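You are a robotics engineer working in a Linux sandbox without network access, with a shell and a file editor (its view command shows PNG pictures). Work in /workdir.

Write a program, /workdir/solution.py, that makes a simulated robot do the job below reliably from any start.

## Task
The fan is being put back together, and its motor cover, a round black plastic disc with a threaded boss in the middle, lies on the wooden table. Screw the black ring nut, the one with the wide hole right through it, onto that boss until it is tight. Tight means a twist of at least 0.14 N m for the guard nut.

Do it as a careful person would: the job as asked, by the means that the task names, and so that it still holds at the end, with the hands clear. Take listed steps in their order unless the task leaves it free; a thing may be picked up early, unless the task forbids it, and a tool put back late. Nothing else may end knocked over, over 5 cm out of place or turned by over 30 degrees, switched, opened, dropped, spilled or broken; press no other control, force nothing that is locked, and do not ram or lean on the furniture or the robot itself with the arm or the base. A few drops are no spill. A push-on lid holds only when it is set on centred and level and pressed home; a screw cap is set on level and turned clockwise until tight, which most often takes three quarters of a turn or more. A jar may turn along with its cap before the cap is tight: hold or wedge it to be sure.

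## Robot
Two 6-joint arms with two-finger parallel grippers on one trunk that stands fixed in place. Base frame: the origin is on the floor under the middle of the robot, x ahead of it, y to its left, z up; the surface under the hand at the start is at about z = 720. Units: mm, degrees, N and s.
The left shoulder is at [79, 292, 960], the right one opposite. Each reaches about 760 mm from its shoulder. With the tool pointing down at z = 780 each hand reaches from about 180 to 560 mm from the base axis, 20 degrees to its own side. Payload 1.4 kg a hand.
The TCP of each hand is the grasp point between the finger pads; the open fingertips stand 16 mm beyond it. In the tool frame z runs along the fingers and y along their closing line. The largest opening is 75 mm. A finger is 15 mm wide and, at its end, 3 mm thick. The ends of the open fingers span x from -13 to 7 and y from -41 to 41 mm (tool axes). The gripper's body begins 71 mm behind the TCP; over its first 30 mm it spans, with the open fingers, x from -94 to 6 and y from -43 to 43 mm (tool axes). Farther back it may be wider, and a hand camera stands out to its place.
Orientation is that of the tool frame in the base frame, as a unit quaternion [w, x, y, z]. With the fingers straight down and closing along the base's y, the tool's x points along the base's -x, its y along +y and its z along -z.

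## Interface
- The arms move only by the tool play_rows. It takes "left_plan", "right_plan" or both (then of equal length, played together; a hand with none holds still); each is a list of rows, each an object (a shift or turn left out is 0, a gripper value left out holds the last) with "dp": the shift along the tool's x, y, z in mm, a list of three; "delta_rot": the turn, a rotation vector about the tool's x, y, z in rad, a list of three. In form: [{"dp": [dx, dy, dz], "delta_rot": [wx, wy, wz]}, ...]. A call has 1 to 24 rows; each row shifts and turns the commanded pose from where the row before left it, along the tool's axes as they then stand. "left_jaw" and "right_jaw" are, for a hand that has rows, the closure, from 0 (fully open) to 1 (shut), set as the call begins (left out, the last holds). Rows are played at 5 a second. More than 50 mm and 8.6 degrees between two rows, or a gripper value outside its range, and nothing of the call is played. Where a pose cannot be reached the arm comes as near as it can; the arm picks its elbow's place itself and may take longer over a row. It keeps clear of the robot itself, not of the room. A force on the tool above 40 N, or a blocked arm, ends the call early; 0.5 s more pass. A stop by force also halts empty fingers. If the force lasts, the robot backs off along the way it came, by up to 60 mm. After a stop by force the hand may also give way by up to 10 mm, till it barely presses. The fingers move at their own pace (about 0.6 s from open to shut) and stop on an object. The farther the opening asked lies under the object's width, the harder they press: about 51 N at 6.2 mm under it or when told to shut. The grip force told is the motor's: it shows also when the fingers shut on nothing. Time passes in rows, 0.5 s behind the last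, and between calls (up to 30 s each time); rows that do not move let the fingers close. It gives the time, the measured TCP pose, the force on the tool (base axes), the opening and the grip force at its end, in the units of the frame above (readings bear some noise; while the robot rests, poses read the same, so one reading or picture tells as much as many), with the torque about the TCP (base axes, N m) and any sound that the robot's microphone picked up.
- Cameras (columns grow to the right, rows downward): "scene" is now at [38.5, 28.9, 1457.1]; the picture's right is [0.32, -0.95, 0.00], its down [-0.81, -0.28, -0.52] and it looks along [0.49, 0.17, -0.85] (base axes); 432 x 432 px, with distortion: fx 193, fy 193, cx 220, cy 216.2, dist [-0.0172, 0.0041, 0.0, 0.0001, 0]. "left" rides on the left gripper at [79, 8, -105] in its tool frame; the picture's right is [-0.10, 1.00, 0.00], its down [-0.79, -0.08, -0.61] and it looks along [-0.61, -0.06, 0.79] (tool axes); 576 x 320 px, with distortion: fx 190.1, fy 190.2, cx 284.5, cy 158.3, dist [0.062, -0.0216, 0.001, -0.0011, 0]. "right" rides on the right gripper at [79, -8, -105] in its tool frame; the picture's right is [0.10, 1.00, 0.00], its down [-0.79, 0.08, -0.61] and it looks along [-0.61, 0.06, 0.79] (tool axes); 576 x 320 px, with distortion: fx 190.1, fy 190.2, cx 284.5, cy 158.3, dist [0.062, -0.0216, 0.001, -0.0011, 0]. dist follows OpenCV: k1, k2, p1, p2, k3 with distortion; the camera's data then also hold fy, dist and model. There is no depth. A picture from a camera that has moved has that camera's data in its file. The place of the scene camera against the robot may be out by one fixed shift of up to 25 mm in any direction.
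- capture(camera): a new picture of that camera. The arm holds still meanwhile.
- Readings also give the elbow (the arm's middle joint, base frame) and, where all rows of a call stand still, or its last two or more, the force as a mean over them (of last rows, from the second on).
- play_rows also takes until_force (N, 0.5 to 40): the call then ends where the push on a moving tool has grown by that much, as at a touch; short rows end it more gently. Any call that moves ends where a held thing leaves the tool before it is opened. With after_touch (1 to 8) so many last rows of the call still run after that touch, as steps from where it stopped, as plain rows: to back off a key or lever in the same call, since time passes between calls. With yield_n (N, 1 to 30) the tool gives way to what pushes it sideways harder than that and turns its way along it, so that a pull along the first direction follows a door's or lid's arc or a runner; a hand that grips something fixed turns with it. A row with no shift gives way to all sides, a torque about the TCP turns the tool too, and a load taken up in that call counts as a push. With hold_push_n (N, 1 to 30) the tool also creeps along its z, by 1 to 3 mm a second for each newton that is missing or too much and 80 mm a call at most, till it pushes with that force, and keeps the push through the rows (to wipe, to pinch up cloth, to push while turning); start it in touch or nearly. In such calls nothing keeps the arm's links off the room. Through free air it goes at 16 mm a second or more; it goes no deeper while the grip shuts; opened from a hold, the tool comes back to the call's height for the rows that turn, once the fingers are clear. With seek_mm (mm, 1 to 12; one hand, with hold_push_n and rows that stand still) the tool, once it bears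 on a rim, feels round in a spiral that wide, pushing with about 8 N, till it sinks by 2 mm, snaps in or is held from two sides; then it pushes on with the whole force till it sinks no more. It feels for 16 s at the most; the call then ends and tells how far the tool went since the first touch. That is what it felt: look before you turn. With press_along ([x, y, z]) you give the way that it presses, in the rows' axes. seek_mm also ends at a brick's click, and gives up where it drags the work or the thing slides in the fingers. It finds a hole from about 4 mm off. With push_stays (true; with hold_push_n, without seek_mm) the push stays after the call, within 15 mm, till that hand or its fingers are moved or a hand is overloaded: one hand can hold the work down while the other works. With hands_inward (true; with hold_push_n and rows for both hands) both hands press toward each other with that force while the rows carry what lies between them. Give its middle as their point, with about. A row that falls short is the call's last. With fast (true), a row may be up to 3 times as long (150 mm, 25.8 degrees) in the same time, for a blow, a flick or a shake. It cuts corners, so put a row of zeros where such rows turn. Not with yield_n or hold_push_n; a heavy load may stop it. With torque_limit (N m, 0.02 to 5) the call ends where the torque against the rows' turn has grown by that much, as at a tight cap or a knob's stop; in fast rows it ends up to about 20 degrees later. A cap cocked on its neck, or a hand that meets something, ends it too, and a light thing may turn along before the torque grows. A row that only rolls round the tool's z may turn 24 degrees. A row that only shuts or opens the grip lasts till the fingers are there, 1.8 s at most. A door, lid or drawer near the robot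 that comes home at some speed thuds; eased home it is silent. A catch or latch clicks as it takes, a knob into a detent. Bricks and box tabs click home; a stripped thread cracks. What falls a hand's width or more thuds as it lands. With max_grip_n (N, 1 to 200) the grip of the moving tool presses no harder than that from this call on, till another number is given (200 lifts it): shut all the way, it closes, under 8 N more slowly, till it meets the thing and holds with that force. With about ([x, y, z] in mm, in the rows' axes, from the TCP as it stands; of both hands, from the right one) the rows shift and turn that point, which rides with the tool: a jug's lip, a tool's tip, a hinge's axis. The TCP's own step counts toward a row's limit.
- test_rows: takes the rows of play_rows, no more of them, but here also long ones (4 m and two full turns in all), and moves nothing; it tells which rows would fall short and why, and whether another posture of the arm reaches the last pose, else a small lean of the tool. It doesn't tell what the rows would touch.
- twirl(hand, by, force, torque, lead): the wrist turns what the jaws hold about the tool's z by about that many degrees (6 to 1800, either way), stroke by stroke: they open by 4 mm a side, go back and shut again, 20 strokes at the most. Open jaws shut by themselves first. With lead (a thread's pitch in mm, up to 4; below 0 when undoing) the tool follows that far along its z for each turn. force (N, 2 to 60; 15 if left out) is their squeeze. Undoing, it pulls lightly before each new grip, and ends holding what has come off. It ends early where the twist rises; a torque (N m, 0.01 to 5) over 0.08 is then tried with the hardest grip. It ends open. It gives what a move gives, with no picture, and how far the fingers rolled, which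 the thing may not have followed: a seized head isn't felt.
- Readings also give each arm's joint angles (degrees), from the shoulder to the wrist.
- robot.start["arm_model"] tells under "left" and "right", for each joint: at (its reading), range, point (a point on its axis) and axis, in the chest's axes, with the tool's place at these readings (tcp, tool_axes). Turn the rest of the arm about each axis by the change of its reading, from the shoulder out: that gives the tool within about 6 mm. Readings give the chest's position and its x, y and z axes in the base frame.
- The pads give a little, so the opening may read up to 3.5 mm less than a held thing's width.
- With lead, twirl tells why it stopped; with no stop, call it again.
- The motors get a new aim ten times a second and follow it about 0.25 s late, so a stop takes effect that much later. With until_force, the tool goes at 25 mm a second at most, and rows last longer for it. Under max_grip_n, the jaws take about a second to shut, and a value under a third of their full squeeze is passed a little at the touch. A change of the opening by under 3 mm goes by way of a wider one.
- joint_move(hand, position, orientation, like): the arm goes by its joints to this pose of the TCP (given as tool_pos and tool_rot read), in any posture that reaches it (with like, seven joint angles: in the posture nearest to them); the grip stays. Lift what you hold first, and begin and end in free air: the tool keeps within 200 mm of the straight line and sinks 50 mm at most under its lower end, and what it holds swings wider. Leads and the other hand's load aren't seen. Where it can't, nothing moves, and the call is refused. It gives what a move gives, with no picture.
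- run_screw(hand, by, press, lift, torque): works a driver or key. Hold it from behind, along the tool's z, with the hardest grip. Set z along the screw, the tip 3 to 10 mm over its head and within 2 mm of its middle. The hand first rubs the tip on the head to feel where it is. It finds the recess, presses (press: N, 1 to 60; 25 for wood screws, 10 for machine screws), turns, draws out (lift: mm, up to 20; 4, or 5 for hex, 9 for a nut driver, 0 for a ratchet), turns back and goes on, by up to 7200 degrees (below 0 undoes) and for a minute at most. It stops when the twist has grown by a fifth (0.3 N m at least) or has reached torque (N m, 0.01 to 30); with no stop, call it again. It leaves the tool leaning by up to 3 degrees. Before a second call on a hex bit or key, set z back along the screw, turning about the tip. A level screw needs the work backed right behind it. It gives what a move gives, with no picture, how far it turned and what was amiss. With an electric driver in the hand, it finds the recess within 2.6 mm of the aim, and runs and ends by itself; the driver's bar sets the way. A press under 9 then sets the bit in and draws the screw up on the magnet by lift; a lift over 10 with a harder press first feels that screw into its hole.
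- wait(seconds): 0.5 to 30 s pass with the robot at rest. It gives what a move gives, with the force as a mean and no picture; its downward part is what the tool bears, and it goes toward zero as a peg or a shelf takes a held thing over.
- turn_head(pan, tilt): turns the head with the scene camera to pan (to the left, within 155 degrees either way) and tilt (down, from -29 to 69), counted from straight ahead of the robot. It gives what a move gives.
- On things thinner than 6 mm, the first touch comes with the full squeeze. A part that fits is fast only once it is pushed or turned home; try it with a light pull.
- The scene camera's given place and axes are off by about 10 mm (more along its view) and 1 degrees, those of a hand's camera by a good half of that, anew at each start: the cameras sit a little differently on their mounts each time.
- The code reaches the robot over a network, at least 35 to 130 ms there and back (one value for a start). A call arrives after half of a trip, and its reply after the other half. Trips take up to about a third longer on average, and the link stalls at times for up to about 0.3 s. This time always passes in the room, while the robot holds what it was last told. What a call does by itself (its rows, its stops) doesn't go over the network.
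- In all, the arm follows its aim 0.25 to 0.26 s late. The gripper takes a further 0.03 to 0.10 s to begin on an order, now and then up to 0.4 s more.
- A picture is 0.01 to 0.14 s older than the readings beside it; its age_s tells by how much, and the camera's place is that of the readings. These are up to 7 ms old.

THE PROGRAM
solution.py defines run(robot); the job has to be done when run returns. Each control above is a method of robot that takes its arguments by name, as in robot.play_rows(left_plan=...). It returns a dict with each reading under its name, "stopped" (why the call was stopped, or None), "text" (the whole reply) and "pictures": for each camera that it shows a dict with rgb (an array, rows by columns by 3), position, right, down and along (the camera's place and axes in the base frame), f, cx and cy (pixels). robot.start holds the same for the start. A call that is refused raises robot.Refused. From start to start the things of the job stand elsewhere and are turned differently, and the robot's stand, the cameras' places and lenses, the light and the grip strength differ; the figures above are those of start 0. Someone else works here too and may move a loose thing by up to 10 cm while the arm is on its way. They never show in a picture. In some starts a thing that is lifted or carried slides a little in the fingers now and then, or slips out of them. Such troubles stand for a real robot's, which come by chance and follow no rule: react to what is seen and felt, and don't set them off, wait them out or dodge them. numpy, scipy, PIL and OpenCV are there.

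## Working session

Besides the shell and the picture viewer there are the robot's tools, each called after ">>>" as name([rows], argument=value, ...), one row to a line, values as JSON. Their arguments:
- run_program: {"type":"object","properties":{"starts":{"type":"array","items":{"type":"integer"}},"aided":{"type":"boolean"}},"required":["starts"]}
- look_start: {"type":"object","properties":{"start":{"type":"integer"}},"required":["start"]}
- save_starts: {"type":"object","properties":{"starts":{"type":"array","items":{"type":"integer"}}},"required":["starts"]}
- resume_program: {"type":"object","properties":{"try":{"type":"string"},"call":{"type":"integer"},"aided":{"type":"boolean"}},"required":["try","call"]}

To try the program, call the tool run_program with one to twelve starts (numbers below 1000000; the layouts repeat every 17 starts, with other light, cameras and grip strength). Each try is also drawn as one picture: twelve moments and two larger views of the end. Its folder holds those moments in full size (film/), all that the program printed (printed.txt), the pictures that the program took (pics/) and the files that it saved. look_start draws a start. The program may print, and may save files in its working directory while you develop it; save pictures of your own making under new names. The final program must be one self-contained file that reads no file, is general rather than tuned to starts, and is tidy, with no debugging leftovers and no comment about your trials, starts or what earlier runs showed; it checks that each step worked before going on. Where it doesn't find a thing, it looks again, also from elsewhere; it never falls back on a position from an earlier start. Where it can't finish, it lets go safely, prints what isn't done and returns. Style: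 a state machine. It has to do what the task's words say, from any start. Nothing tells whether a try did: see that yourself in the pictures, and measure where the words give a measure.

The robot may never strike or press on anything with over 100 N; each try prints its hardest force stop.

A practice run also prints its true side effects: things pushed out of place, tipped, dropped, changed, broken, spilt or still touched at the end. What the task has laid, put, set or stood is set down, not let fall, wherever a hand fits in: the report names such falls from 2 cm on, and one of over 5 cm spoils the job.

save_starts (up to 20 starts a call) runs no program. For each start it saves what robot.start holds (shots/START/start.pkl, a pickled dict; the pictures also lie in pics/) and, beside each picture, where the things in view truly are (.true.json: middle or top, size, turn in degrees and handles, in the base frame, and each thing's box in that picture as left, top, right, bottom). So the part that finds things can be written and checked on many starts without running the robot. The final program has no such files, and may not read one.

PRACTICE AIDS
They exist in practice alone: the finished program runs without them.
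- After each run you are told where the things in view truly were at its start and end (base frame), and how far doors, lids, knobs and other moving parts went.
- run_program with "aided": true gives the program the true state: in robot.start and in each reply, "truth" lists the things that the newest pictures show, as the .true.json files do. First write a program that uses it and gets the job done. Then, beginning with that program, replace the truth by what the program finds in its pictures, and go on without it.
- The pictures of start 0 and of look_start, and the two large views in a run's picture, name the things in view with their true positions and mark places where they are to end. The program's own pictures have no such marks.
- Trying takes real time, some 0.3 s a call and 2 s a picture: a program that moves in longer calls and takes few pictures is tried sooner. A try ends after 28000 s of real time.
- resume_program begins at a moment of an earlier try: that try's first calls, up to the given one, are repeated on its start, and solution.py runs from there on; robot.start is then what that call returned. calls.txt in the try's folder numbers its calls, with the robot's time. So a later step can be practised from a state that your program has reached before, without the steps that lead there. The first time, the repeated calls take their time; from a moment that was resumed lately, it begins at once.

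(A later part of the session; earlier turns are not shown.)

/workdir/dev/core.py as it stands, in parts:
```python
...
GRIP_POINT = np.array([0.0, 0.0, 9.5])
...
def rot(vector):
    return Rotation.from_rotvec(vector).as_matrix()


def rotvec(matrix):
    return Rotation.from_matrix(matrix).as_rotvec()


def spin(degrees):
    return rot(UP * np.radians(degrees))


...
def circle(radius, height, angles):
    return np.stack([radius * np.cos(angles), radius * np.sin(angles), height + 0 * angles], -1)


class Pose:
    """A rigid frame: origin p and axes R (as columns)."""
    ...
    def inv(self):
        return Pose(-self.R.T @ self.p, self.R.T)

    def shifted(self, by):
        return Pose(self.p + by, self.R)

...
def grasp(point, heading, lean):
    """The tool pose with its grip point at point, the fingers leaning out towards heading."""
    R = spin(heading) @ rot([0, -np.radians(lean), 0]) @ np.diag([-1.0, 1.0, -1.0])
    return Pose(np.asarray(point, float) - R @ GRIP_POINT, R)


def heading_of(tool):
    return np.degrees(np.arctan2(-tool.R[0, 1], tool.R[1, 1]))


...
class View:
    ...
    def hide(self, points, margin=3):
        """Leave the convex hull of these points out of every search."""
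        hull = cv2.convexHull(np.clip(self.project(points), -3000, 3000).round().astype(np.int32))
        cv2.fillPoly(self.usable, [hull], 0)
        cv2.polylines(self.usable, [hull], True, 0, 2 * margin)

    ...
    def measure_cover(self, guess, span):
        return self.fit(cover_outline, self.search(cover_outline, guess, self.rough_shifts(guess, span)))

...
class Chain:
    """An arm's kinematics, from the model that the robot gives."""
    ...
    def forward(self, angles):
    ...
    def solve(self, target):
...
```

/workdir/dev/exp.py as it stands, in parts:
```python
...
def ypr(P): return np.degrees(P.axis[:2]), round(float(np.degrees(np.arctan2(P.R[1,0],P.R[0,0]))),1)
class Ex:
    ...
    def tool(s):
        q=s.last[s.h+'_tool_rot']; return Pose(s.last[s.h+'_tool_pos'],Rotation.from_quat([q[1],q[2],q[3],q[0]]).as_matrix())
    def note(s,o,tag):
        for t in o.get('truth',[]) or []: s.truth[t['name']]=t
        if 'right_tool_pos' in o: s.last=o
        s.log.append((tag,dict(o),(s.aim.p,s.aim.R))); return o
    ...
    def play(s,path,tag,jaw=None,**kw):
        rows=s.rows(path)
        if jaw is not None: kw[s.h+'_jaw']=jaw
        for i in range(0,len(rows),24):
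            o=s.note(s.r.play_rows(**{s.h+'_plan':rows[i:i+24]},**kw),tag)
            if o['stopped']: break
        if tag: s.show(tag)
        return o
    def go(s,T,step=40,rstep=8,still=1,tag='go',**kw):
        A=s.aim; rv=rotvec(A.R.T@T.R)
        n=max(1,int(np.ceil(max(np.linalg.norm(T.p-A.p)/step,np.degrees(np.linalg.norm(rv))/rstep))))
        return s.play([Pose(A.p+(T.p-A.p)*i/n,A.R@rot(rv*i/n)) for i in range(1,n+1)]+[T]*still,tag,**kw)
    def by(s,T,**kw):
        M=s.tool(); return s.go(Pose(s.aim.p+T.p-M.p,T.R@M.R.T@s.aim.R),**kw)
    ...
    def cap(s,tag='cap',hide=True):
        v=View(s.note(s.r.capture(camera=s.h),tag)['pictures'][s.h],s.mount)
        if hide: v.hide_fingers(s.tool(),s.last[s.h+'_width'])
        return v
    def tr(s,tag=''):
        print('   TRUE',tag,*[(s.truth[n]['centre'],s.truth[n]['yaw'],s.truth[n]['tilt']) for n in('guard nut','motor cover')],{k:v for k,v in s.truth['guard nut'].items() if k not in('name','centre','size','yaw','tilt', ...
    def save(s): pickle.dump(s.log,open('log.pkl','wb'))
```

```bash
cd /workdir; head -32 runs/004_start0/printed.txt | cut -c1-200; python3 -c "
import pickle,cv2,numpy as np
L=pickle.load(open('runs/004_start0/log.pkl','rb'))
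P=[(t,list(o['pictures'].values())[0]) for t,o,c in L[1:] if o['pictures']]
ims=[]
for i in (4,5,6,7,9,13):
    im=P[i][1]['rgb'][30:230,170:410]
    im=cv2.resize(im,None,fx=2,fy=2,interpolation=cv2.INTER_CUBIC)
    ims.append((255*(im/255.)**0.6).astype(np.uint8))
cv2.imwrite('/tmp/m.png',np.vstack([np.hstack(ims[i:i+3]) for i in range(0,6,3)])[...,::-1])
"; tail -3 runs/004_start0/calls.txt
```

```text
go 1.8 [300.74 332.18 948.  ] hd 0.2 e [ 0.7  2.1 -2. ] [ 0.5 -0.2  0.2] F [2.5, -0.9, 0.4] T [0.05, -0.07, 0.05] w 74.9 0.0  
go 4.0 [530.87 -37.15 834.72] hd 29.2 e [ 0.8  -2.15  4.69] [ 0.1 -0.4 -0.3] F [-6.1, -3.8, 0.0] T [-0.03, -0.05, -0.03] w 74.9 0.1  
mount [-1.85 -6.19 -1.13] [-0.28  0.04  0.05] 0.9903846153846154
nut [532.61 -24.6  717.59] (array([-0.93, -2.14]), 16.0) 0.811965811965812 1.0
  settle [1.87 2.97 3.45] [ 0.4 -0.3  0.9]  settle [-0.73  0.57 -1.85] [0.2 0.1 0. ]  settle [-0.03 -0.13 -1.65] [-0.   0.  -0.3]
settled 8.1 [531.76 -26.61 765.89] hd 15.8 e [1.9  1.26 4.64] [ 0.5 -0.6  0.3] F [-1.9, -1.5, 1.4] T [0.06, -0.02, 0.06] w 74.9 0.1  
nut [532.65 -27.79 719.13] (array([-1.02, -1.74]), 16.0) 0.92 1.0
  settle [0.53 1.99 4.78] [ 0.5 -0.1 -0.2]  settle [-0.87 -1.11 -2.32] [-0.5  0.2  0. ]  settle [-0.27 -1.11 -3.92] [-0.3 -0.1 -0.1]
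settled 11.3 [531.89 -29.81 743.19] hd 15.9 e [1.29 1.02 3.17] [ 0.2 -0.5  0. ] F [0.7, 0.9, 0.8] T [0.0, 0.01, -0.02] w 74.9 0.1  
nut [532.68 -29.19 719.65] (array([-0.85, -1.44]), 17.0) 0.9574468085106383 1.0
  settle [-1.7  -0.9   2.12] [-0.3  0.2 -0.5]  settle [-0.5  -0.1   2.02] [-0.1  0.1  0.2]  settle [-0.5  -0.1   1.82] [-0.1  0.1  0.2]
settled 14.8 [532.02 -29.54 731.47] hd 17.2 e [-1.41 -0.08  9.14] [-0.3 -0.2 -0. ] F [-6.8, -3.1, 3.3] T [0.06, -0.03, 0.0] w 74.8 0.0  
nut [532.74 -30.02 719.68] (array([-0.59, -1.71]), 16.0) 0.8735632183908046 1.0
   TRUE  ([530.0, -35.0, 728.0], -45.0, 0) ([328.0, -1.0, 736.0], -25.0, 0) 
shut 17.5 [535.85 -27.15 732.13] hd 17.3 e [2.29 2.22 9.74] [ 0.3 -1.   0.1] F [-4.5, -2.9, 3.1] T [-0.07, 0.07, 0.0] w 59.0 29.0  
nut [534.36 -27.   719.92] (array([-1.15, -1.72]), 17.0) 0.8289473684210527 0.8735632183908046
   TRUE  ([532.0, -32.0, 728.0], -44.0, 0) ([328.0, -1.0, 736.0], -25.0, 0) 
held [ 6.25  0.29 20.09] [-0.38  0.   -0.92]
go 19.4 [529.66 -30.9  780.3 ] hd 17.3 e [ -3.61  -1.38 -11.96] [-0.7  0.8  0.1] F [0.4, -1.2, -3.5] T [0.01, -0.02, 0.0] w 59.0 29.2  
   TRUE  ([525.0, -36.0, 776.0], -44.0, 2) ([328.0, -1.0, 736.0], -25.0, 0) 
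held [ 5.95  0.73 20.08] [-0.38 -0.   -0.93] 1.0 0.8777777777777778
go 22.8 [330.39  -1.77 815.87] hd 107.8 e [ 2.39 -0.72 -4.11] [-0.4  0.1 -0.4] F [3.7, 3.1, -1.2] T [0.0, -0.04, -0.04] w 59.0 28.8  
cover [324.99   9.8  722.75] (array([-0.1 , -2.57]), -0.0) 1.0 0.746031746031746 REL [ 5.3 -9.7 81.6] (array([0.29, 3.02]), 107.5)
   TRUE  ([335.0, -14.0, 812.0], 46.0, 3) ([328.0, -1.0, 736.0], -25.0, 0) 
  settle [0.76 0.71 8.85] [ 0.5 -1.2  0.3]  settle [-2.94 -2.09 -3.25] [-0.4  0.5  0.3]  settle [ 0.26  0.31 -0.85] [-0.   0.3 -0.2]
settled 26.3 [325.3    8.79 788.96] hd 107.7 e [ 0.46 -1.8   0.63] [-0.3 -0.3  0.1] F [-3.9, -4.4, 0.8] T [-0.07, -0.04, -0.06] w 59.0 29.2  
cover [325.19   8.98 722.39] (array([-0.1 , -2.57]), -0.0) 1.0 0.7322834645669292 REL [-0.03  1.09 54.47] (array([0.28, 0.03]), 107.3)
   TRUE  ([329.0, -3.0, 785.0], 46.0, 0) ([328.0, -1.0, 736.0], -25.0, 0) 
  settle [1.74 3.05 3.8 ] [ 0.5 -0.4 -0.1]  settle [ 0.14  1.45 -0.2 ] [ 0.3 -0.1 -0.2]  settle [-1.26 -0.95 -1.2 ] [-0.2  0.2  0.3]
settled 29.6 [323.99   7.36 773.25] hd 108.1 e [1.08 1.74 3.02] [ 0.4 -0.6  0.1] F [-0.9, -0.7, 0.0] T [-0.02, -0.03, -0.03] w 59.0 28.9  
cover [325.44   8.14 722.7 ] (array([-0.08, -2.52]), -0.0) 1.0 0.7758620689655172 REL [-1.61 -0.28 38.5 ] (array([0.17, 0.1 ]), 107.7)
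   TRUE  ([328.0, -5.0, 769.0], 47.0, 0) ([328.0, -1.0, 736.0], -25.0, 0) 
36 33.5 s capture
37 34.8 s play_rows
38 34.8 s capture
```

View /tmp/m.png

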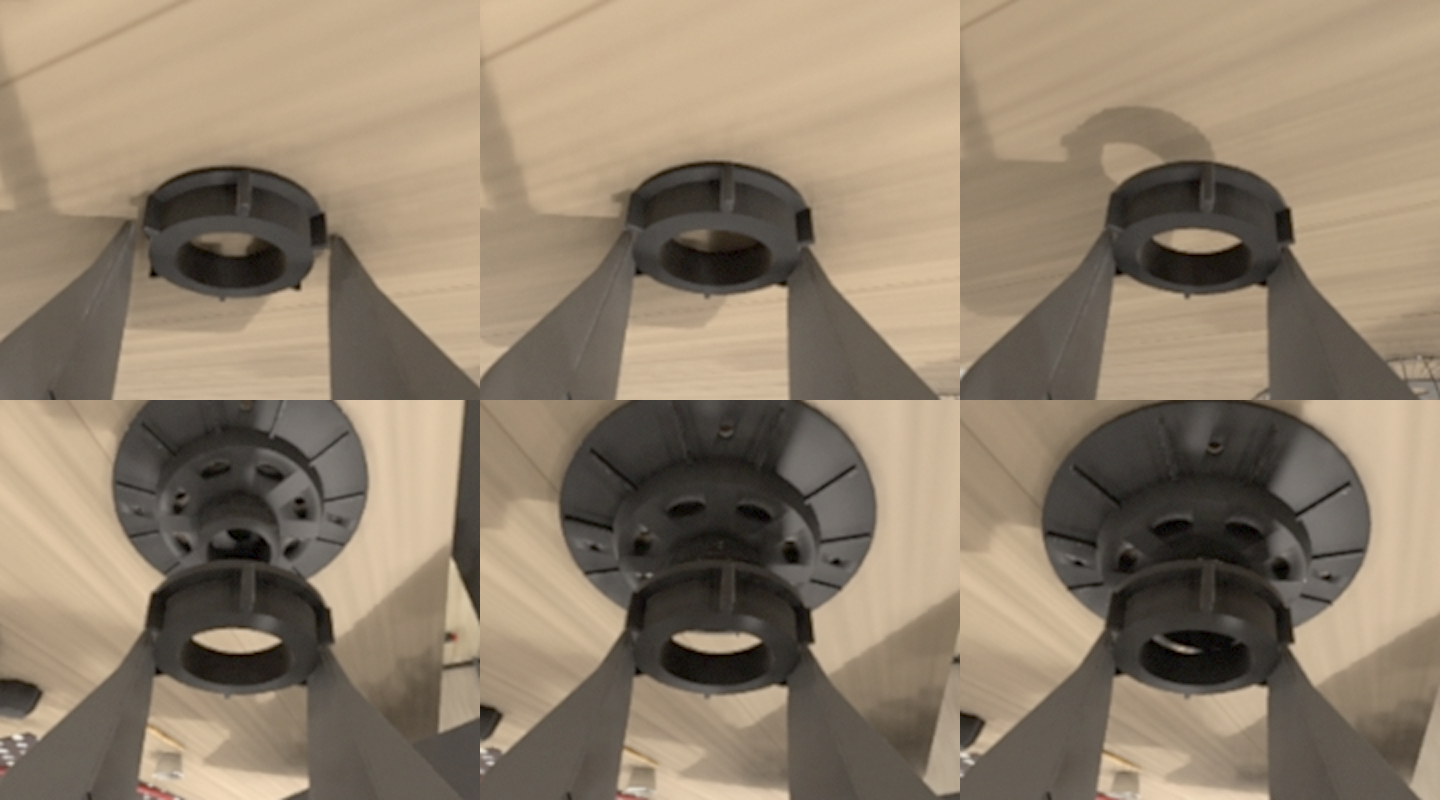

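```bash
cd /workdir; cat >> dev/exp.py <<'EOF'
def about(T,c,axis,deg,dz=0):
    R=rot(axis*np.radians(deg)); return Pose(c+R@(T.p-c)+axis*dz,R@T.R)
EOF
(cat dev/core.py dev/exp.py; grep ^STATE runs/004_start0/printed.txt | sed 's/STATE /STATE=/'; cat <<'EOF'
def run(robot):
    e=Ex(robot); e.mount,held,cover,e.aim=[Pose(*s) for s in STATE]
    cam=np.array([79,-8,-105.]); held.p=cam+(held.p-cam)*.97
    def look(span=8):
        v=e.cap('cover'); a=np.linspace(0,6.28,24)
        v.hide((e.tool()@held)(np.vstack([circle(35,0,a),circle(35,16,a)])))
        c,sup,vis=v.measure_cover(cover,span); rel=c.inv()@e.tool()@held
        print('   cover',c.p,'REL',rel.p,ypr(rel),end=''); e.tr(); return c
    try:
        e.go(e.aim.shifted([0,0,22]),step=5); cover=look()
        yaw=ypr(cover.inv()@e.tool()@held)[1]
        for h in (37,34,31,28,25):
            e.by(cover@Pose([0,0,h],spin(yaw))@held.inv(),step=3); cover=look()
        for i in range(4):
            c=(e.aim@held).p
            e.play([about(e.aim,c,cover.axis,-7.5*j) for j in (1,2,3,4,5,5,5)],'turn'); cover=look()
        e.go(e.aim,jaw=0.,still=4,tag='open'); look()
        print('STATE',[ (P.p.round(2).tolist(),P.R.round(5).tolist()) for P in (e.mount,held,cover,e.aim)])
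    finally: e.save()
EOF
) > solution.py
```

```text
(no output)
```

>>> resume_program(try="004_start0", call=38, aided=true)

```text
start 0: the program ran to its end; ended at 55 s after 22 calls; force stops 0; side effects: none; picture: runs/005_start0/film.png
truly, at the start (base frame, mm): motor cover middle [328.0, -1.0, 736.0], turned -25.0 degrees; spinner nut middle [445.0, 262.0, 733.0], turned -45.0 degrees; steel parts dish middle [502.0, 177.0, 733.0], turned -45.0 degrees; grease brush middle [307.0, 307.0, 724.0], turned -45.0 degrees; guard nut middle [530.0, -35.0, 728.0], turned -45.0 degrees; small oil cup middle [262.0, 403.0, 734.0], turned -45.0 degrees; right table drawer middle [608.0, -166.0, 611.0], slid to 0.0 (shut 0.0, open 300.0); rim ring clip middle [325.0, 515.0, 727.0], turned to 80.0 degrees (shut 0.0, open 80.0)
truly, at the end (base frame, mm): motor cover middle [333.0, -4.0, 736.0], turned -51.0 degrees; guard nut middle [333.0, -4.0, 749.0], turned -103.0 degrees; grease brush middle [307.0, 307.0, 724.0], turned -45.0 degrees; small oil cup middle [262.0, 403.0, 734.0], turned -45.0 degrees; steel parts dish middle [502.0, 177.0, 733.0], turned -45.0 degrees; spinner nut middle [445.0, 262.0, 733.0], turned -45.0 degrees; rim ring clip middle [325.0, 515.0, 727.0], turned to 80.0 degrees (shut 0.0, open 80.0)
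truly, parts that move: right table drawer slides from 0 (shut) to 300 (open) mm: 0 at the start, 0 to 0 on the way, 0 at the end; rim ring clip turns from 0 (shut) to 80 (open) degrees: 80 at the start, 80 to 80 on the way, 80 at the end
[323.75  12.28 764.15] hd 107.5 e [1.63 1.32 7.17] [ 0.5 -0.2 -0.1] F [-0.7, -0.3, 4.0] T [-0.1, 0.09, 0.06] w 59.0 28.6  
   cover [324.47   8.3  722.02] REL [ 0.38  0.92 32.52] (array([0., 0.]), 107.1)   TRUE  ([329.0, 0.0, 760.0], 46.0, 0) ([328.0, -1.0, 736.0], -25.0, 0) 
go 44.4 [323.86  12.4  763.75] hd 107.4 e [ 2.1   2.01 14.33] [ 0.6 -0.3 -0.2] F [0.0, -0.8, 7.3] T [-0.24, 0.15, 0.01] w 59.0 29.3  
   cover [324.52   8.24 721.64] REL [ 0.45  1.08 32.5 ] (array([-0.06, -0.14]), 107.1)   TRUE  ([329.0, 0.0, 760.0], 46.0, 0) ([328.0, -1.0, 736.0], -25.0, 0) 
turn 46.5 [328.93  12.78 754.57] hd 70.7 e [3.91 2.79 5.14] [ 0.6 -0.7  0.5] F [1.5, 1.0, 3.6] T [-0.15, 0.15, 0.09] w 59.0 29.0  
   cover [327.28   9.39 722.66] REL [-0.36  0.18 22.32] (array([-0.24, -0.54]), 70.4)   TRUE  ([331.0, 0.0, 750.0], 9.0, 0) ([331.0, 0.0, 736.0], -28.0, 0) 
turn 48.6 [334.56  10.82 754.37] hd 33.3 e [7.1  3.07 4.98] [ 0.6 -1.5  0.5] F [1.1, -0.8, 1.4] T [-0.1, 0.02, 0.09] w 59.0 28.7  
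   cover [330.26   9.52 722.85] REL [ 0.04  0.34 21.94] (array([-1.17, -0.87]), 32.9)   TRUE  ([335.0, 0.0, 750.0], -28.0, 0) ([335.0, 0.0, 736.0], -32.0, 0) 
turn 50.7 [333.65   4.65 754.07] hd -4.6 e [5.72 0.17 4.82] [ 0.3 -1.5  0.2] F [-0.4, -2.1, 2.6] T [-0.05, -0.03, 0.01] w 59.0 29.1  
   cover [328.55   6.94 722.98] REL [ 0.35  0.17 21.67] (array([-1.41,  0.12]), -4.9)   TRUE  ([334.0, -3.0, 750.0], -66.0, 1) ([334.0, -3.0, 737.0], -51.0, 1) 
turn 52.8 [330.37   1.39 753.82] hd -41.8 e [ 3.97 -0.28  4.76] [ 0.3 -1.2  0.5] F [-1.3, -2.7, 1.2] T [-0.05, -0.05, 0.09] w 59.0 29.2  
   cover [326.97   6.98 723.08] REL [ 0.07  0.02 21.56] (array([-0.85,  0.85]), -42.1)   TRUE  ([333.0, -3.0, 751.0], -103.0, 2) ([333.0, -3.0, 738.0], -51.0, 2) 
open 55.1 [330.78   1.38 754.22] hd -41.8 e [ 4.37 -0.28  5.16] [ 0.3 -1.3  0.5] F [0.4, 0.0, -0.5] T [0.0, -0.04, 0.01] w 75.0 0.0  
   cover [327.44   5.69 721.47] REL [-0.    0.66 23.51] (array([-1.04, -1.02]), -42.1)   TRUE  ([333.0, -4.0, 749.0], -103.0, 0) ([333.0, -4.0, 736.0], -51.0, 0) 
STATE [([-1.85, -6.19, -1.13], [[1.0, -0.00083, 0.00061], [0.00083, 0.99999, 0.00484], [-0.00062, -0.00484, 0.99999]]), ([8.15, 0.47, 16.33], [[-0.927, -0.00588, -0.37503], [-0.00584, 0.99998, -0.00123], [0.37503, 0.00105, -0.92701]]), ([326.97, 6.98, 723.08], [[1.0, 1e-05, 0.0014], [9e-05, 0.9977, -0.06777], [-0.0014, 0.06777, 0.9977]]), ([323.63, 3.58, 757.94], [[-0.68813, 0.67315, 0.2708], [0.64064, 0.7389, -0.20883], [-0.34067, 0.02978, -0.93971]])]
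```

```bash
cd /workdir; d=$(ls -d runs/* | tail -1); echo $d; grep -v STATE $d/printed.txt | cut -c1-200 | head -14; tail -2 $d/calls.txt
```

```text
runs/005_start0
go 36.6 [321.22   2.03 769.52] hd 107.7 e [-5.35 -2.04 -8.43] [-0.9  1.3  0.1] F [-0.8, 0.4, -2.8] T [0.03, 0.0, -0.03] w 59.0 28.3  
   cover [326.34   7.24 723.02] REL [-4.19 -8.22 37.36] (array([1.46, 0.95]), 107.3)   TRUE  ([324.0, -10.0, 765.0], 47.0, 2) ([328.0, -1.0, 736.0], -25.0, 0) 
go 38.1 [328.96  10.35 772.57] hd 107.5 e [-1.68 -1.86 -5.46] [-0.4  0.6  0. ] F [2.1, 1.9, -0.9] T [0.03, 0.0, 0.01] w 59.0 29.4  
   cover [325.13   8.47 723.05] REL [ 5.14 -0.77 39.97] (array([-0.69, -0.45]), 107.2)   TRUE  ([334.0, -3.0, 767.0], 46.0, 1) ([328.0, -1.0, 736.0], -25.0, 0) 
go 39.6 [326.84  13.26 772.17] hd 107.8 e [ 1.13 -0.14  0.09] [ 0.1 -0.1  0.2] F [0.2, 0.8, -0.1] T [0.0, 0.05, 0.06] w 59.0 28.7  
   cover [324.81   8.64 722.81] REL [ 3.29  1.91 39.7 ] (array([-0.7 , -0.64]), 107.5)   TRUE  ([332.0, 0.0, 767.0], 46.0, 1) ([328.0, -1.0, 736.0], -25.0, 0) 
go 41.4 [323.97  12.71 766.26] hd 107.5 e [1.39 0.7  2.96] [ 0.4 -0.2  0.1] F [-0.8, -2.8, 1.6] T [0.03, -0.01, 0.03] w 59.0 29.4  
   cover [324.59   8.34 722.38] REL [ 0.49  1.37 34.25] (array([-0.17, -0.29]), 107.2)   TRUE  ([329.0, 0.0, 762.0], 46.0, 0) ([328.0, -1.0, 736.0], -25.0, 0) 
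go 42.9 [323.75  12.28 764.15] hd 107.5 e [1.63 1.32 7.17] [ 0.5 -0.2 -0.1] F [-0.7, -0.3, 4.0] T [-0.1, 0.09, 0.06] w 59.0 28.6  
   cover [324.47   8.3  722.02] REL [ 0.38  0.92 32.52] (array([0., 0.]), 107.1)   TRUE  ([329.0, 0.0, 760.0], 46.0, 0) ([328.0, -1.0, 736.0], -25.0, 0) 
go 44.4 [323.86  12.4  763.75] hd 107.4 e [ 2.1   2.01 14.33] [ 0.6 -0.3 -0.2] F [0.0, -0.8, 7.3] T [-0.24, 0.15, 0.01] w 59.0 29.3  
   cover [324.52   8.24 721.64] REL [ 0.45  1.08 32.5 ] (array([-0.06, -0.14]), 107.1)   TRUE  ([329.0, 0.0, 760.0], 46.0, 0) ([328.0, -1.0, 736.0], -25.0, 0) 
turn 46.5 [328.93  12.78 754.57] hd 70.7 e [3.91 2.79 5.14] [ 0.6 -0.7  0.5] F [1.5, 1.0, 3.6] T [-0.15, 0.15, 0.09] w 59.0 29.0  
   cover [327.28   9.39 722.66] REL [-0.36  0.18 22.32] (array([-0.24, -0.54]), 70.4)   TRUE  ([331.0, 0.0, 750.0], 9.0, 0) ([331.0, 0.0, 736.0], -28.0, 0) 
59 55.1 s play_rows
60 55.2 s capture
```

```bash
cd /workdir; (cat dev/core.py dev/exp.py; grep ^STATE runs/005_start0/printed.txt | sed 's/STATE /STATE=/'; cat <<'EOF'
def run(robot):
    e=Ex(robot); e.mount,held,cover,e.aim=[Pose(*s) for s in STATE]; k=Chain(START,'right') if 0 else None
    def look(span=10):
        v=e.cap('cover'); a=np.linspace(0,6.28,24)
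        v.hide(cover(np.vstack([circle(35,12,a),circle(35,38,a)])))
        c,sup,vis=v.measure_cover(cover,span); rel=c.inv()@e.tool()
        print('   grip',rel(GRIP_POINT),'%.1f'%heading_of(rel),np.degrees(rotvec(rel.R@grasp([0,0,0],heading_of(rel),14).R.T))[:2],'%.2f'%sup,end=''); e.tr(); return c
    try:
        for stroke in range(8):
            e.go(e.aim.shifted([0,0,36]),step=12,tag='')
            zn=e.truth['guard nut']['centre'][2]-728
            hd=e.truth['guard nut']['yaw']+1.5; hd+=np.floor((48+112-hd)/60)*60
            h0=heading_of(cover.inv()@e.tool())
            e.play([cover@grasp([0,0,zn+36],a,14) for a in np.linspace(h0,hd,int(abs(hd-h0)/5)+2)][(0 if stroke else 0):],'') if stroke else (e.go(cover@grasp([0,0,zn+36],h0,14),tag=''),e.play([cover@grasp([0,0,zn+36],a,14) for a in np.linspace(h0,hd,30)],''))
            cover=look()
            e.by(cover@grasp([0,0,zn+27],hd,14),step=5,tag='')
            e.by(cover@grasp([0,0,zn+18],hd,14),step=5,tag='')
            e.by(cover@grasp([0,0,zn+9],hd,14),step=5,tag='')
            e.go(e.aim,jaw=1.0,still=5,max_grip_n=200,tag='shut'); cover=look()
            down=(e.aim.R.T@-cover.axis).tolist()
            c=e.aim(GRIP_POINT)
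            e.play([e.aim]*8,'press',hold_push_n=10,press_along=down,push_stays=True)
            n=24 if hd-180>48-112 else 20
            e.play([about(e.aim,c,cover.axis,-7.5*j) for j in range(1,n+1)],'turn',hold_push_n=10,press_along=down,push_stays=True); cover=look()
            e.go(e.aim,jaw=0.,still=4,tag='open')
            e.aim=e.tool().shifted([0,0,-3])
        print('STATE',[ (P.p.round(2).tolist(),P.R.round(5).tolist()) for P in (e.mount,held,cover,e.aim)])
    finally: e.save()
EOF
) > solution.py
sed -i 's/e.play(\[cover@grasp(\[0,0,zn+36\],a,14) for a in np.linspace(h0,hd,int.*if stroke else (/(/' solution.py; cat >> dev/exp.py <<'EOF'
def pad(): print('\n'*1+(' '*99+'\n')*25)
EOF
```

```text
(no output)
```

>>> resume_program(try="005_start0", call=60, aided=true)

```text
start 0: the program ran to its end; ended at 262 s after 112 calls; force stops 3, the hardest at 52 N; side effects: motor cover was pushed out of place; picture: runs/006_start0/film.png
truly, at the start (base frame, mm): motor cover middle [328.0, -1.0, 736.0], turned -25.0 degrees; spinner nut middle [445.0, 262.0, 733.0], turned -45.0 degrees; steel parts dish middle [502.0, 177.0, 733.0], turned -45.0 degrees; grease brush middle [307.0, 307.0, 724.0], turned -45.0 degrees; guard nut middle [530.0, -35.0, 728.0], turned -45.0 degrees; small oil cup middle [262.0, 403.0, 734.0], turned -45.0 degrees; right table drawer middle [608.0, -166.0, 611.0], slid to 0.0 (shut 0.0, open 300.0); rim ring clip middle [325.0, 515.0, 727.0], turned to 80.0 degrees (shut 0.0, open 80.0)
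truly, at the end (base frame, mm): motor cover middle [388.0, -121.0, 736.0], turned -43.0 degrees; guard nut middle [388.0, -121.0, 745.0], turned 97.0 degrees; grease brush middle [307.0, 307.0, 724.0], turned -45.0 degrees; small oil cup middle [262.0, 403.0, 734.0], turned -45.0 degrees; steel parts dish middle [502.0, 177.0, 733.0], turned -45.0 degrees; spinner nut middle [445.0, 262.0, 733.0], turned -45.0 degrees; rim ring clip middle [325.0, 515.0, 727.0], turned to 80.0 degrees (shut 0.0, open 80.0)
truly, parts that move: right table drawer slides from 0 (shut) to 300 (open) mm: 0 at the start, 0 to 0 on the way, 0 at the end; rim ring clip turns from 0 (shut) to 80 (open) degrees: 80 at the start, 80 to 80 on the way, 80 at the end
] F [-4.0, -3.2, 8.5] T [0.02, -0.04, 0.07] w 0.0 35.1  ['stops so far: 2, the hardest at 40 N']
turn 233.7 [396.06 -27.59 728.68] hd -52.1 e [ 20.32  23.33 -53.55] [ 5.1 -7.5 -1.5] F [-1.1, -4.7, 12.3] T [-0.02, 0.03, 0.1] w 0.0 35.6  ['stops so far: 2, the hardest at 40 N']
   grip [21.41  4.26 12.88] -51.6 [  9.73 -11.13] 0.08   TRUE  ([370.0, -125.0, 745.0], 117.0, 0) ([370.0, -125.0, 736.0], -45.0, 0) 
open 236.2 [423.68  -7.26 738.94] hd -53.3 e [ 47.02  43.03 -43.55] [  9.4 -13.2  -2.7] F [3.4, -1.7, 10.7] T [-0.19, 0.27, 0.08] w 74.7 0.1  ['stops so far: 2, the hardest at 40 N']
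   grip [-26.64 -11.08  38.67] 119.8 [-6.1   7.93] 0.09   TRUE  ([388.0, -121.0, 745.0], 97.0, 0) ([388.0, -121.0, 736.0], -43.0, 0) 
shut 252.8 [368.8  -38.06 734.64] hd 120.4 e [-38.47 -18.1  -35.26] [-5.6  8.5  1.2] F [2.7, 0.5, -1.2] T [-0.02, -0.02, 0.0] w 0.0 35.1  ['stops so far: 2, the hardest at 40 N']
   grip [ 2.39  0.08 28.03] 119.4 [ 0.49 -0.62] 0.08   TRUE  ([388.0, -121.0, 745.0], 97.0, 0) ([388.0, -121.0, 736.0], -43.0, 0) 
press 255.1 [368.04 -36.17 728.93] hd 120.2 e [-39.37 -16.3  -40.96] [-5.1  7.7  1. ] F [3.8, 2.5, 8.8] T [-0.07, 0.04, 0.03] w 0.0 34.6  ['stops so far: 2, the hardest at 40 N']
turn 260.5 [368.   -37.7  726.49] hd -55.9 e [-39.8  -17.85 -43.91] [-4.6  6.4  2.6] F [2.9, 0.8, 8.6] T [-0.04, 0.01, 0.13] w 0.0 35.3  ['stops so far: 2, the hardest at 40 N']
   grip [10.73  4.06  8.22] -59.7 [-11.88  14.87] 0.05   TRUE  ([388.0, -121.0, 745.0], 97.0, 0) ([388.0, -121.0, 736.0], -43.0, 0) 
open 261.7 [348.6  -57.49 744.87] hd -47.8 e [-58.7  -37.15 -25.91] [-6.  12.5  9.3] F [0.3, 0.8, -0.5] T [0.0, 0.01, 0.09] w 61.3 0.0 stopped in row 1 (right hand): the force on the tool passed its limit at 52 N (the readings are from after the stop); the commanded pose is now the measured one ['stops so far: 3, the hardest at 52 N', 'stopped in row 1 (right hand): the force on the tool passed its limit at 52 N (the readings are from after the stop); the commanded pose is now the measured one']
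STATE [([-1.85, -6.19, -1.13], [[1.0, -0.00083, 0.00061], [0.00083, 0.99999, 0.00484], [-0.00062, -0.00484, 0.99999]]), ([8.15, 0.47, 16.33], [[-0.927, -0.00588, -0.37503], [-0.00584, 0.99998, -0.00123], [0.37503, 0.00105, -0.92701]]), ([356.11, -41.49, 719.9], [[0.98677, -0.00751, 0.16196], [0.01645, 0.99841, -0.05384], [-0.1613, 0.0558, 0.98533]]), ([351.6, -53.6, 750.0], [[-0.70343, 0.63666, -0.316], [0.70641, 0.57708, -0.40984], [-0.07857, -0.51152, -0.85567]])]
```

```bash
cd /workdir; d=$(ls -d runs/* | tail -1); echo $d; grep -v STATE $d/printed.txt | cut -c1-300 | head -40
```

```text
runs/006_start0
   grip [-2.33  1.02 59.55] 138.3 [ 1.78 -0.43] 1.00   TRUE  ([332.0, -5.0, 749.0], -103.0, 0) ([332.0, -5.0, 736.0], -51.0, 0) 
shut 71.1 [328.43   3.71 751.37] hd 138.5 e [0.23 2.73 3.76] [ 0.7 -0.3 -0.2] F [-1.5, -0.9, 2.1] T [0.01, 0.09, 0.03] w 58.6 51.2  
   grip [ 0.01  0.09 29.96] 138.5 [0.15 0.11] 1.00   TRUE  ([332.0, -4.0, 749.0], -103.0, 0) ([332.0, -4.0, 736.0], -51.0, 0) 
press 73.4 [328.42   4.1  750.16] hd 138.4 e [0.23 3.13 2.56] [ 0.5 -0.3 -0.3] F [-2.9, -3.8, 11.1] T [0.07, 0.02, 0.07] w 58.6 51.0  
turn 78.9 [333.67   4.97 750.59] hd -40.0 e [5.23 4.06 2.93] [-0.  -1.8  1.2] F [-2.7, -3.3, 12.8] T [-0.71, 0.31, 0.09] w 58.6 51.2  
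   grip [-0.21 -0.23 28.67] -40.0 [-0.92 -1.37] 0.99   TRUE  ([339.0, -3.0, 750.0], 79.0, 2) ([339.0, -2.0, 738.0], -57.0, 2) 
open 79.9 [334.15   5.47 743.48] hd -40.5 e [ 5.73  4.56 -4.17] [ 0.1 -1.7  0.8] F [0.2, 0.8, 1.2] T [-0.1, 0.06, 0.04] w 75.1 0.0 stopped in row 1 (right hand): the force on the tool passed its limit at 40 N (the readings are from after the stop); the commanded pose is now the measured one ['stops 
   grip [-3.66 -0.27 60.7 ] 140.3 [ 1.65 -1.01] 1.00   TRUE  ([339.0, -3.0, 748.0], 79.0, 0) ([339.0, -3.0, 736.0], -57.0, 0) 
shut 95.5 [339.05   8.02 752.76] hd 140.5 e [-1.58  4.36  6.47] [0.8 0.2 0.3] F [0.4, 0.9, 2.5] T [-0.03, 0.05, -0.01] w 58.8 51.3  ['stops so far: 1, the hardest at 40 N']
   grip [-0.24  0.51 31.27] 140.5 [ 0.59 -0.27] 1.00   TRUE  ([342.0, 0.0, 748.0], 79.0, 0) ([342.0, 0.0, 736.0], -57.0, 0) 
press 97.8 [338.75   8.12 751.36] hd 140.5 e [-1.88  4.46  5.07] [0.8 0.2 0.3] F [-2.1, -1.8, 11.0] T [-0.09, 0.1, 0.06] w 58.8 50.7  ['stops so far: 1, the hardest at 40 N']
turn 103.2 [347.4   10.29 751.79] hd -37.8 e [6.32 6.68 5.45] [-0.  -2.4  1.8] F [0.5, 1.9, 12.2] T [-0.8, 0.38, 0.07] w 58.8 51.0  ['stops so far: 1, the hardest at 40 N']
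   grip [ 0.52 -0.84 30.1 ] -37.8 [-1.31 -1.11] 0.99   TRUE  ([351.0, 4.0, 749.0], -99.0, 2) ([352.0, 4.0, 738.0], -67.0, 2) 
open 104.2 [346.76  11.04 741.05] hd -38.8 e [ 5.82  7.38 -5.25] [ 0.5 -1.7  0.9] F [-0.7, -1.1, 1.0] T [-0.01, -0.03, 0.04] w 74.8 0.0 stopped in row 1 (right hand): the force on the tool passed its limit at 40 N (the readings are from after the stop); the commanded pose is now the measured one ['s
   grip [-2.1  -2.34 59.41] 142.2 [ 1.54 -0.88] 1.00   TRUE  ([352.0, 4.0, 747.0], -99.0, 0) ([352.0, 4.0, 736.0], -67.0, 0) 
shut 119.8 [349.66  11.52 748.94] hd 142.4 e [ 0.04 -1.54  5.43] [ 0.1 -0.1 -0.3] F [-2.4, -2.8, 1.6] T [0.06, 0.05, 0.05] w 58.7 50.9  ['stops so far: 2, the hardest at 40 N']
   grip [ 1.29 -0.73 27.76] 142.4 [-0.29 -0.09] 1.00   TRUE  ([352.0, 4.0, 747.0], -99.0, 0) ([352.0, 4.0, 736.0], -67.0, 0) 
press 122.1 [349.34  11.93 747.64] hd 142.1 e [-0.26 -1.14  4.13] [ 0.1  0.  -0.5] F [-4.6, -3.9, 10.0] T [0.08, -0.01, 0.04] w 58.7 51.3  ['stops so far: 2, the hardest at 40 N']
turn 127.5 [357.13  18.67 747.98] hd -35.7 e [7.19 5.51 4.41] [ 0.5 -1.9  1.6] F [1.4, 2.2, 11.5] T [-0.87, 0.33, 0.09] w 59.0 50.9  ['stops so far: 2, the hardest at 40 N']
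   grip [-1.27  0.67 26.41] -35.7 [-0.16 -0.97] 1.00   TRUE  ([363.0, 11.0, 747.0], 83.0, 1) ([363.0, 11.0, 737.0], -77.0, 1) 
open 129.4 [357.8   18.95 741.87] hd -36.1 e [ 7.89  5.81 -1.69] [ 0.4 -1.8  1.2] F [0.5, -0.1, 9.9] T [-0.39, 0.19, 0.07] w 75.0 0.0  ['stops so far: 2, the hardest at 40 N']
   grip [-13.76  -5.6   35.73] 142.4 [8.01 0.62] 0.19   TRUE  ([343.0, -59.0, 746.0], 122.0, 0) ([343.0, -59.0, 736.0], -45.0, 0) 
shut 145.6 [363.68  16.46 748.81] hd 144.7 e [ -4.85  -5.15 -14.72] [ 0.   1.6 -1.2] F [-0.5, -0.1, 2.1] T [0.02, 0.01, 0.01] w 0.0 39.6  ['stops so far: 2, the hardest at 40 N']
   grip [-3.04  2.47 39.3 ] 144.8 [-1.21 -1.31] 0.17   TRUE  ([345.0, -61.0, 746.0], 120.0, 0) ([345.0, -61.0, 736.0], -46.0, 0) 
press 147.9 [363.11  16.49 728.51] hd 144.5 e [ -5.45  -5.15 -35.02] [ 0.2  1.4 -1.3] F [0.9, 0.1, 7.5] T [-0.06, 0.07, 0.02] w 0.0 39.1  ['stops so far: 2, the hardest at 40 N']
turn 153.3 [368.1   15.97 727.6 ] hd -34.8 e [ -0.62  -5.64 -35.86] [ 0.3  0.2 -0.6] F [-2.7, -3.1, 11.6] T [-0.06, 0.04, 0.08] w 0.0 39.0  ['stops so far: 2, the hardest at 40 N']
   grip [5.   9.86 6.69] -34.7 [2.71 3.65] 0.11   TRUE  ([345.0, -61.0, 746.0], 120.0, 0) ([345.0, -61.0, 736.0], -46.0, 0) 
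open 155.4 [347.7  -12.26 735.36] hd -34.3 e [-20.22 -32.94 -28.26] [-5.5  5.3 -0.2] F [-3.4, -6.3, 17.3] T [0.26, -0.23, -0.02] w 74.0 0.0  ['stops so far: 2, the hardest at 40 N']
   grip [19.67 23.17 29.13] 125.8 [ 5.03 -3.91] 0.09   TRUE  ([326.0, -95.0, 746.0], 126.0, 0) ([326.0, -95.0, 736.0], -40.0, 0) 
shut 172.2 [357.63   8.81 749.89] hd 127.5 e [  6.06  16.7  -38.7 ] [ 5.1 -3.2 -1.4] F [1.4, 1.7, -1.1] T [0.01, -0.02, -0.01] w 0.2 37.4  ['stops so far: 2, the hardest at 40 N']
   grip [ 3.18 15.79 36.18] 127.6 [0.14 1.77] 0.12   TRUE  ([326.0, -95.0, 746.0], 126.0, 0) ([326.0, -95.0, 736.0], -40.0, 0) 
press 174.5 [360.24   9.83 728.49] hd 127.4 e [  8.66  17.7  -60.1 ] [ 5.2 -3.3 -1.5] F [-2.4, -3.2, 6.2] T [-0.09, 0.02, -0.04] w 0.2 36.8  ['stops so far: 2, the hardest at 40 N']
turn 179.8 [370.61  13.03 729.79] hd -51.3 e [ 18.82  20.95 -58.96] [ 5.5 -5.  -0.7] F [-4.4, -6.4, 11.9] T [-0.06, 0.03, 0.04] w 0.2 36.8  ['stops so far: 2, the hardest at 40 N']
   grip [ 5.81 37.71  9.79] -52.2 [ 7.06 -6.19] 0.18   TRUE  ([326.0, -95.0, 746.0], 126.0, 0) ([326.0, -95.0, 736.0], -40.0, 0) 
open 181.9 [397.04  34.4  742.21] hd -52.6 e [ 44.42  41.75 -46.86] [  9.8 -10.5  -2. ] F [3.3, 0.1, 10.9] T [-0.35, 0.33, 0.06] w 74.7 0.1  ['stops so far: 2, the hardest at 40 N']
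   grip [-23.19 -17.54  42.7 ] 128.1 [-7.64  3.79] 0.18   TRUE  ([341.0, -125.0, 746.0], 127.0, 0) ([341.0, -125.0, 736.0], -39.0, 0) 
shut 198.6 [357.47 -27.51 742.04] hd 128.0 e [-28.26 -20.96 -28.98] [-4.8  7.5  0.7] F [1.6, 0.7, 0.4] T [-0.01, 0.03, -0.03] w 0.0 39.6  ['stops so far: 2, the hardest at 40 N']
   grip [-7.06 10.3  31.91] 127.8 [-2.58 -4.9 ] 0.22   TRUE  ([341.0, -125.0, 746.0], 127.0, 0) ([341.0, -125.0, 736.0], -39.0, 0) 
press 200.9 [356.48 -25.33 728.85] hd 127.8 e [-29.36 -18.86 -42.18] [-4.4  6.9  0.6] F [-0.2, -1.4, 8.4] T [-0.06, 0.07, 0.04] w 0.0 39.4  ['stops so far: 2, the hardest at 40 N']
turn 206.3 [360.52 -28.6  726.23] hd -48.3 e [-25.54 -22.   -45.25] [-4.8  5.9  2. ] F [1.2, -0.8, 10.5] T [-0.06, 0.02, 0.12] w 0.0 39.2  ['stops so far: 2, the hardest at 40 N']
```

```bash
cd /workdir; (cat dev/core.py dev/exp.py; cat <<'EOF'
def run(robot):
    l=Ex(robot,'left'); l.go(grasp([300,330,950],0,0),tag='')
    e=Ex(robot); k=Chain(robot.start,'right')
    def lag(): return np.degrees(k.solve(e.aim)-k.solve(e.tool()))
    try:
      for P in (grasp([350,-40,820],42,14),grasp([540,-80,820],25,28)):
        e.go(P,tag=''); q0=k.solve(P); sg=np.array([1,1,-1,1,1,1])
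        L=[]
        for a in (3,0,-3,0):
            e.go(k.forward(q0+np.radians(a)*sg*(1 if a<=0 else 1))[0],step=8,rstep=2,tag=''); L.append(lag())
        print('half',(L[3]-L[1])/2*sg,(L[0]-L[2])/2*sg,'mid',(L[3]+L[1])/2)
        for a in (.15,.3,.45,.6,.75):
            e.go(k.forward(q0+np.radians(a)*sg)[0],tag=''); print('   ',lag()*sg)
        e.note(robot.wait(seconds=5),'w'); print('  w',lag()*sg)
    finally: e.save(); pad()
EOF
) > solution.py
```

```text
(no output)
```

>>> run_program(starts=[0,3,5,7], aided=true)

```text
start 0: the program ran to its end; ended at 38 s after 23 calls; force stops 0; side effects: none; picture: runs/007_start0/film.png
truly, at the start (base frame, mm): motor cover middle [328.0, -1.0, 736.0], turned -25.0 degrees; spinner nut middle [445.0, 262.0, 733.0], turned -45.0 degrees; steel parts dish middle [502.0, 177.0, 733.0], turned -45.0 degrees; grease brush middle [307.0, 307.0, 724.0], turned -45.0 degrees; guard nut middle [530.0, -35.0, 728.0], turned -45.0 degrees; small oil cup middle [262.0, 403.0, 734.0], turned -45.0 degrees; right table drawer middle [608.0, -166.0, 611.0], slid to 0.0 (shut 0.0, open 300.0); rim ring clip middle [325.0, 515.0, 727.0], turned to 80.0 degrees (shut 0.0, open 80.0)
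truly, at the end (base frame, mm): motor cover middle [328.0, -1.0, 736.0], turned -25.0 degrees; guard nut middle [530.0, -35.0, 728.0], turned -45.0 degrees; grease brush middle [307.0, 307.0, 724.0], turned -45.0 degrees; small oil cup middle [262.0, 403.0, 734.0], turned -45.0 degrees; spinner nut middle [445.0, 262.0, 733.0], turned -45.0 degrees; steel parts dish middle [502.0, 177.0, 733.0], turned -45.0 degrees; rim ring clip middle [325.0, 515.0, 727.0], turned to 80.0 degrees (shut 0.0, open 80.0)
truly, parts that move: right table drawer slides from 0 (shut) to 300 (open) mm: 0 at the start, 0 to 0 on the way, 0 at the end; rim ring clip turns from 0 (shut) to 80 (open) degrees: 80 at the start, 80 to 80 on the way, 80 at the end

start 3: the program ran to its end; ended at 37 s after 23 calls; force stops 0; side effects: none; picture: runs/007_start3/film.png
truly, at the start (base frame, mm): motor cover middle [339.0, 87.0, 736.0], turned 156.0 degrees; guard nut middle [566.0, -71.0, 728.0], turned -45.0 degrees; grease brush middle [343.0, 272.0, 724.0], turned -45.0 degrees; spinner nut middle [481.0, 226.0, 733.0], turned -45.0 degrees; small oil cup middle [297.0, 368.0, 734.0], turned -45.0 degrees; steel parts dish middle [537.0, 141.0, 733.0], turned -45.0 degrees; right table drawer middle [643.0, -202.0, 611.0], slid to 0.0 (shut 0.0, open 300.0); rim ring clip middle [360.0, 479.0, 727.0], turned to 80.0 degrees (shut 0.0, open 80.0)
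truly, at the end (base frame, mm): motor cover middle [339.0, 87.0, 736.0], turned 156.0 degrees; guard nut middle [566.0, -71.0, 728.0], turned -45.0 degrees; small oil cup middle [297.0, 368.0, 734.0], turned -45.0 degrees; steel parts dish middle [537.0, 141.0, 733.0], turned -45.0 degrees; grease brush middle [343.0, 272.0, 724.0], turned -45.0 degrees; rim ring clip middle [360.0, 479.0, 727.0], turned to 80.0 degrees (shut 0.0, open 80.0); right table drawer middle [643.0, -202.0, 611.0], slid to 0.0 (shut 0.0, open 300.0); spinner nut middle [481.0, 226.0, 733.0], turned -45.0 degrees
truly, parts that move: right table drawer slides from 0 (shut) to 300 (open) mm: 0 at the start, 0 to 0 on the way, 0 at the end; rim ring clip turns from 0 (shut) to 80 (open) degrees: 80 at the start, 80 to 80 on the way, 80 at the end

start 5: the program ran to its end; ended at 38 s after 23 calls; force stops 0; side effects: none; picture: runs/007_start5/film.png
truly, at the start (base frame, mm): motor cover middle [383.0, -40.0, 736.0], turned -73.0 degrees; guard nut middle [566.0, -71.0, 728.0], turned -45.0 degrees; grease brush middle [343.0, 272.0, 724.0], turned -45.0 degrees; spinner nut middle [481.0, 226.0, 733.0], turned -45.0 degrees; right table drawer middle [643.0, -202.0, 611.0], slid to 0.0 (shut 0.0, open 300.0); small oil cup middle [297.0, 368.0, 734.0], turned -45.0 degrees; steel parts dish middle [537.0, 141.0, 733.0], turned -45.0 degrees
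truly, at the end (base frame, mm): motor cover middle [383.0, -40.0, 736.0], turned -73.0 degrees; guard nut middle [566.0, -71.0, 728.0], turned -45.0 degrees; small oil cup middle [297.0, 368.0, 734.0], turned -45.0 degrees; steel parts dish middle [537.0, 141.0, 733.0], turned -45.0 degrees; grease brush middle [343.0, 272.0, 724.0], turned -45.0 degrees; right table drawer middle [643.0, -202.0, 611.0], slid to 0.0 (shut 0.0, open 300.0); rim ring clip middle [360.0, 479.0, 727.0], turned to 80.0 degrees (shut 0.0, open 80.0); spinner nut middle [481.0, 226.0, 733.0], turned -45.0 degrees
truly, parts that move: right table drawer slides from 0 (shut) to 300 (open) mm: 0 at the start, 0 to 0 on the way, 0 at the end; rim ring clip turns from 0 (shut) to 80 (open) degrees: 80 at the start, 80 to 80 on the way, 80 at the end

start 7: the program ran to its end; ended at 38 s after 23 calls; force stops 0; side effects: none; picture: runs/007_start7/film.png
truly, at the start (base frame, mm): motor cover middle [320.0, 26.0, 736.0], turned 132.0 degrees; grease brush middle [343.0, 272.0, 724.0], turned -45.0 degrees; spinner nut middle [481.0, 226.0, 733.0], turned -45.0 degrees; steel parts dish middle [537.0, 141.0, 733.0], turned -45.0 degrees; small oil cup middle [297.0, 368.0, 734.0], turned -45.0 degrees; left table drawer middle [322.0, 120.0, 611.0], slid to 0.0 (shut 0.0, open 300.0); guard nut middle [566.0, -71.0, 728.0], turned -45.0 degrees; rim ring clip middle [360.0, 479.0, 727.0], turned to 80.0 degrees (shut 0.0, open 80.0); right table drawer middle [643.0, -202.0, 611.0], slid to 0.0 (shut 0.0, open 300.0)
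truly, at the end (base frame, mm): motor cover middle [320.0, 26.0, 736.0], turned 132.0 degrees; guard nut middle [566.0, -71.0, 728.0], turned -45.0 degrees; small oil cup middle [297.0, 368.0, 734.0], turned -45.0 degrees; steel parts dish middle [537.0, 141.0, 733.0], turned -45.0 degrees; grease brush middle [343.0, 272.0, 724.0], turned -45.0 degrees; right table drawer middle [643.0, -202.0, 611.0], slid to 0.0 (shut 0.0, open 300.0); rim ring clip middle [360.0, 479.0, 727.0], turned to 80.0 degrees (shut 0.0, open 80.0); spinner nut middle [481.0, 226.0, 733.0], turned -45.0 degrees
truly, parts that move: left table drawer slides from 0 (shut) to 300 (open) mm: 0 at the start, 0 to 0 on the way, 0 at the end; rim ring clip turns from 0 (shut) to 80 (open) degrees: 80 at the start, 80 to 80 on the way, 80 at the end; right table drawer slides from 0 (shut) to 300 (open) mm: 0 at the start, 0 to 0 on the way, 0 at the end
```

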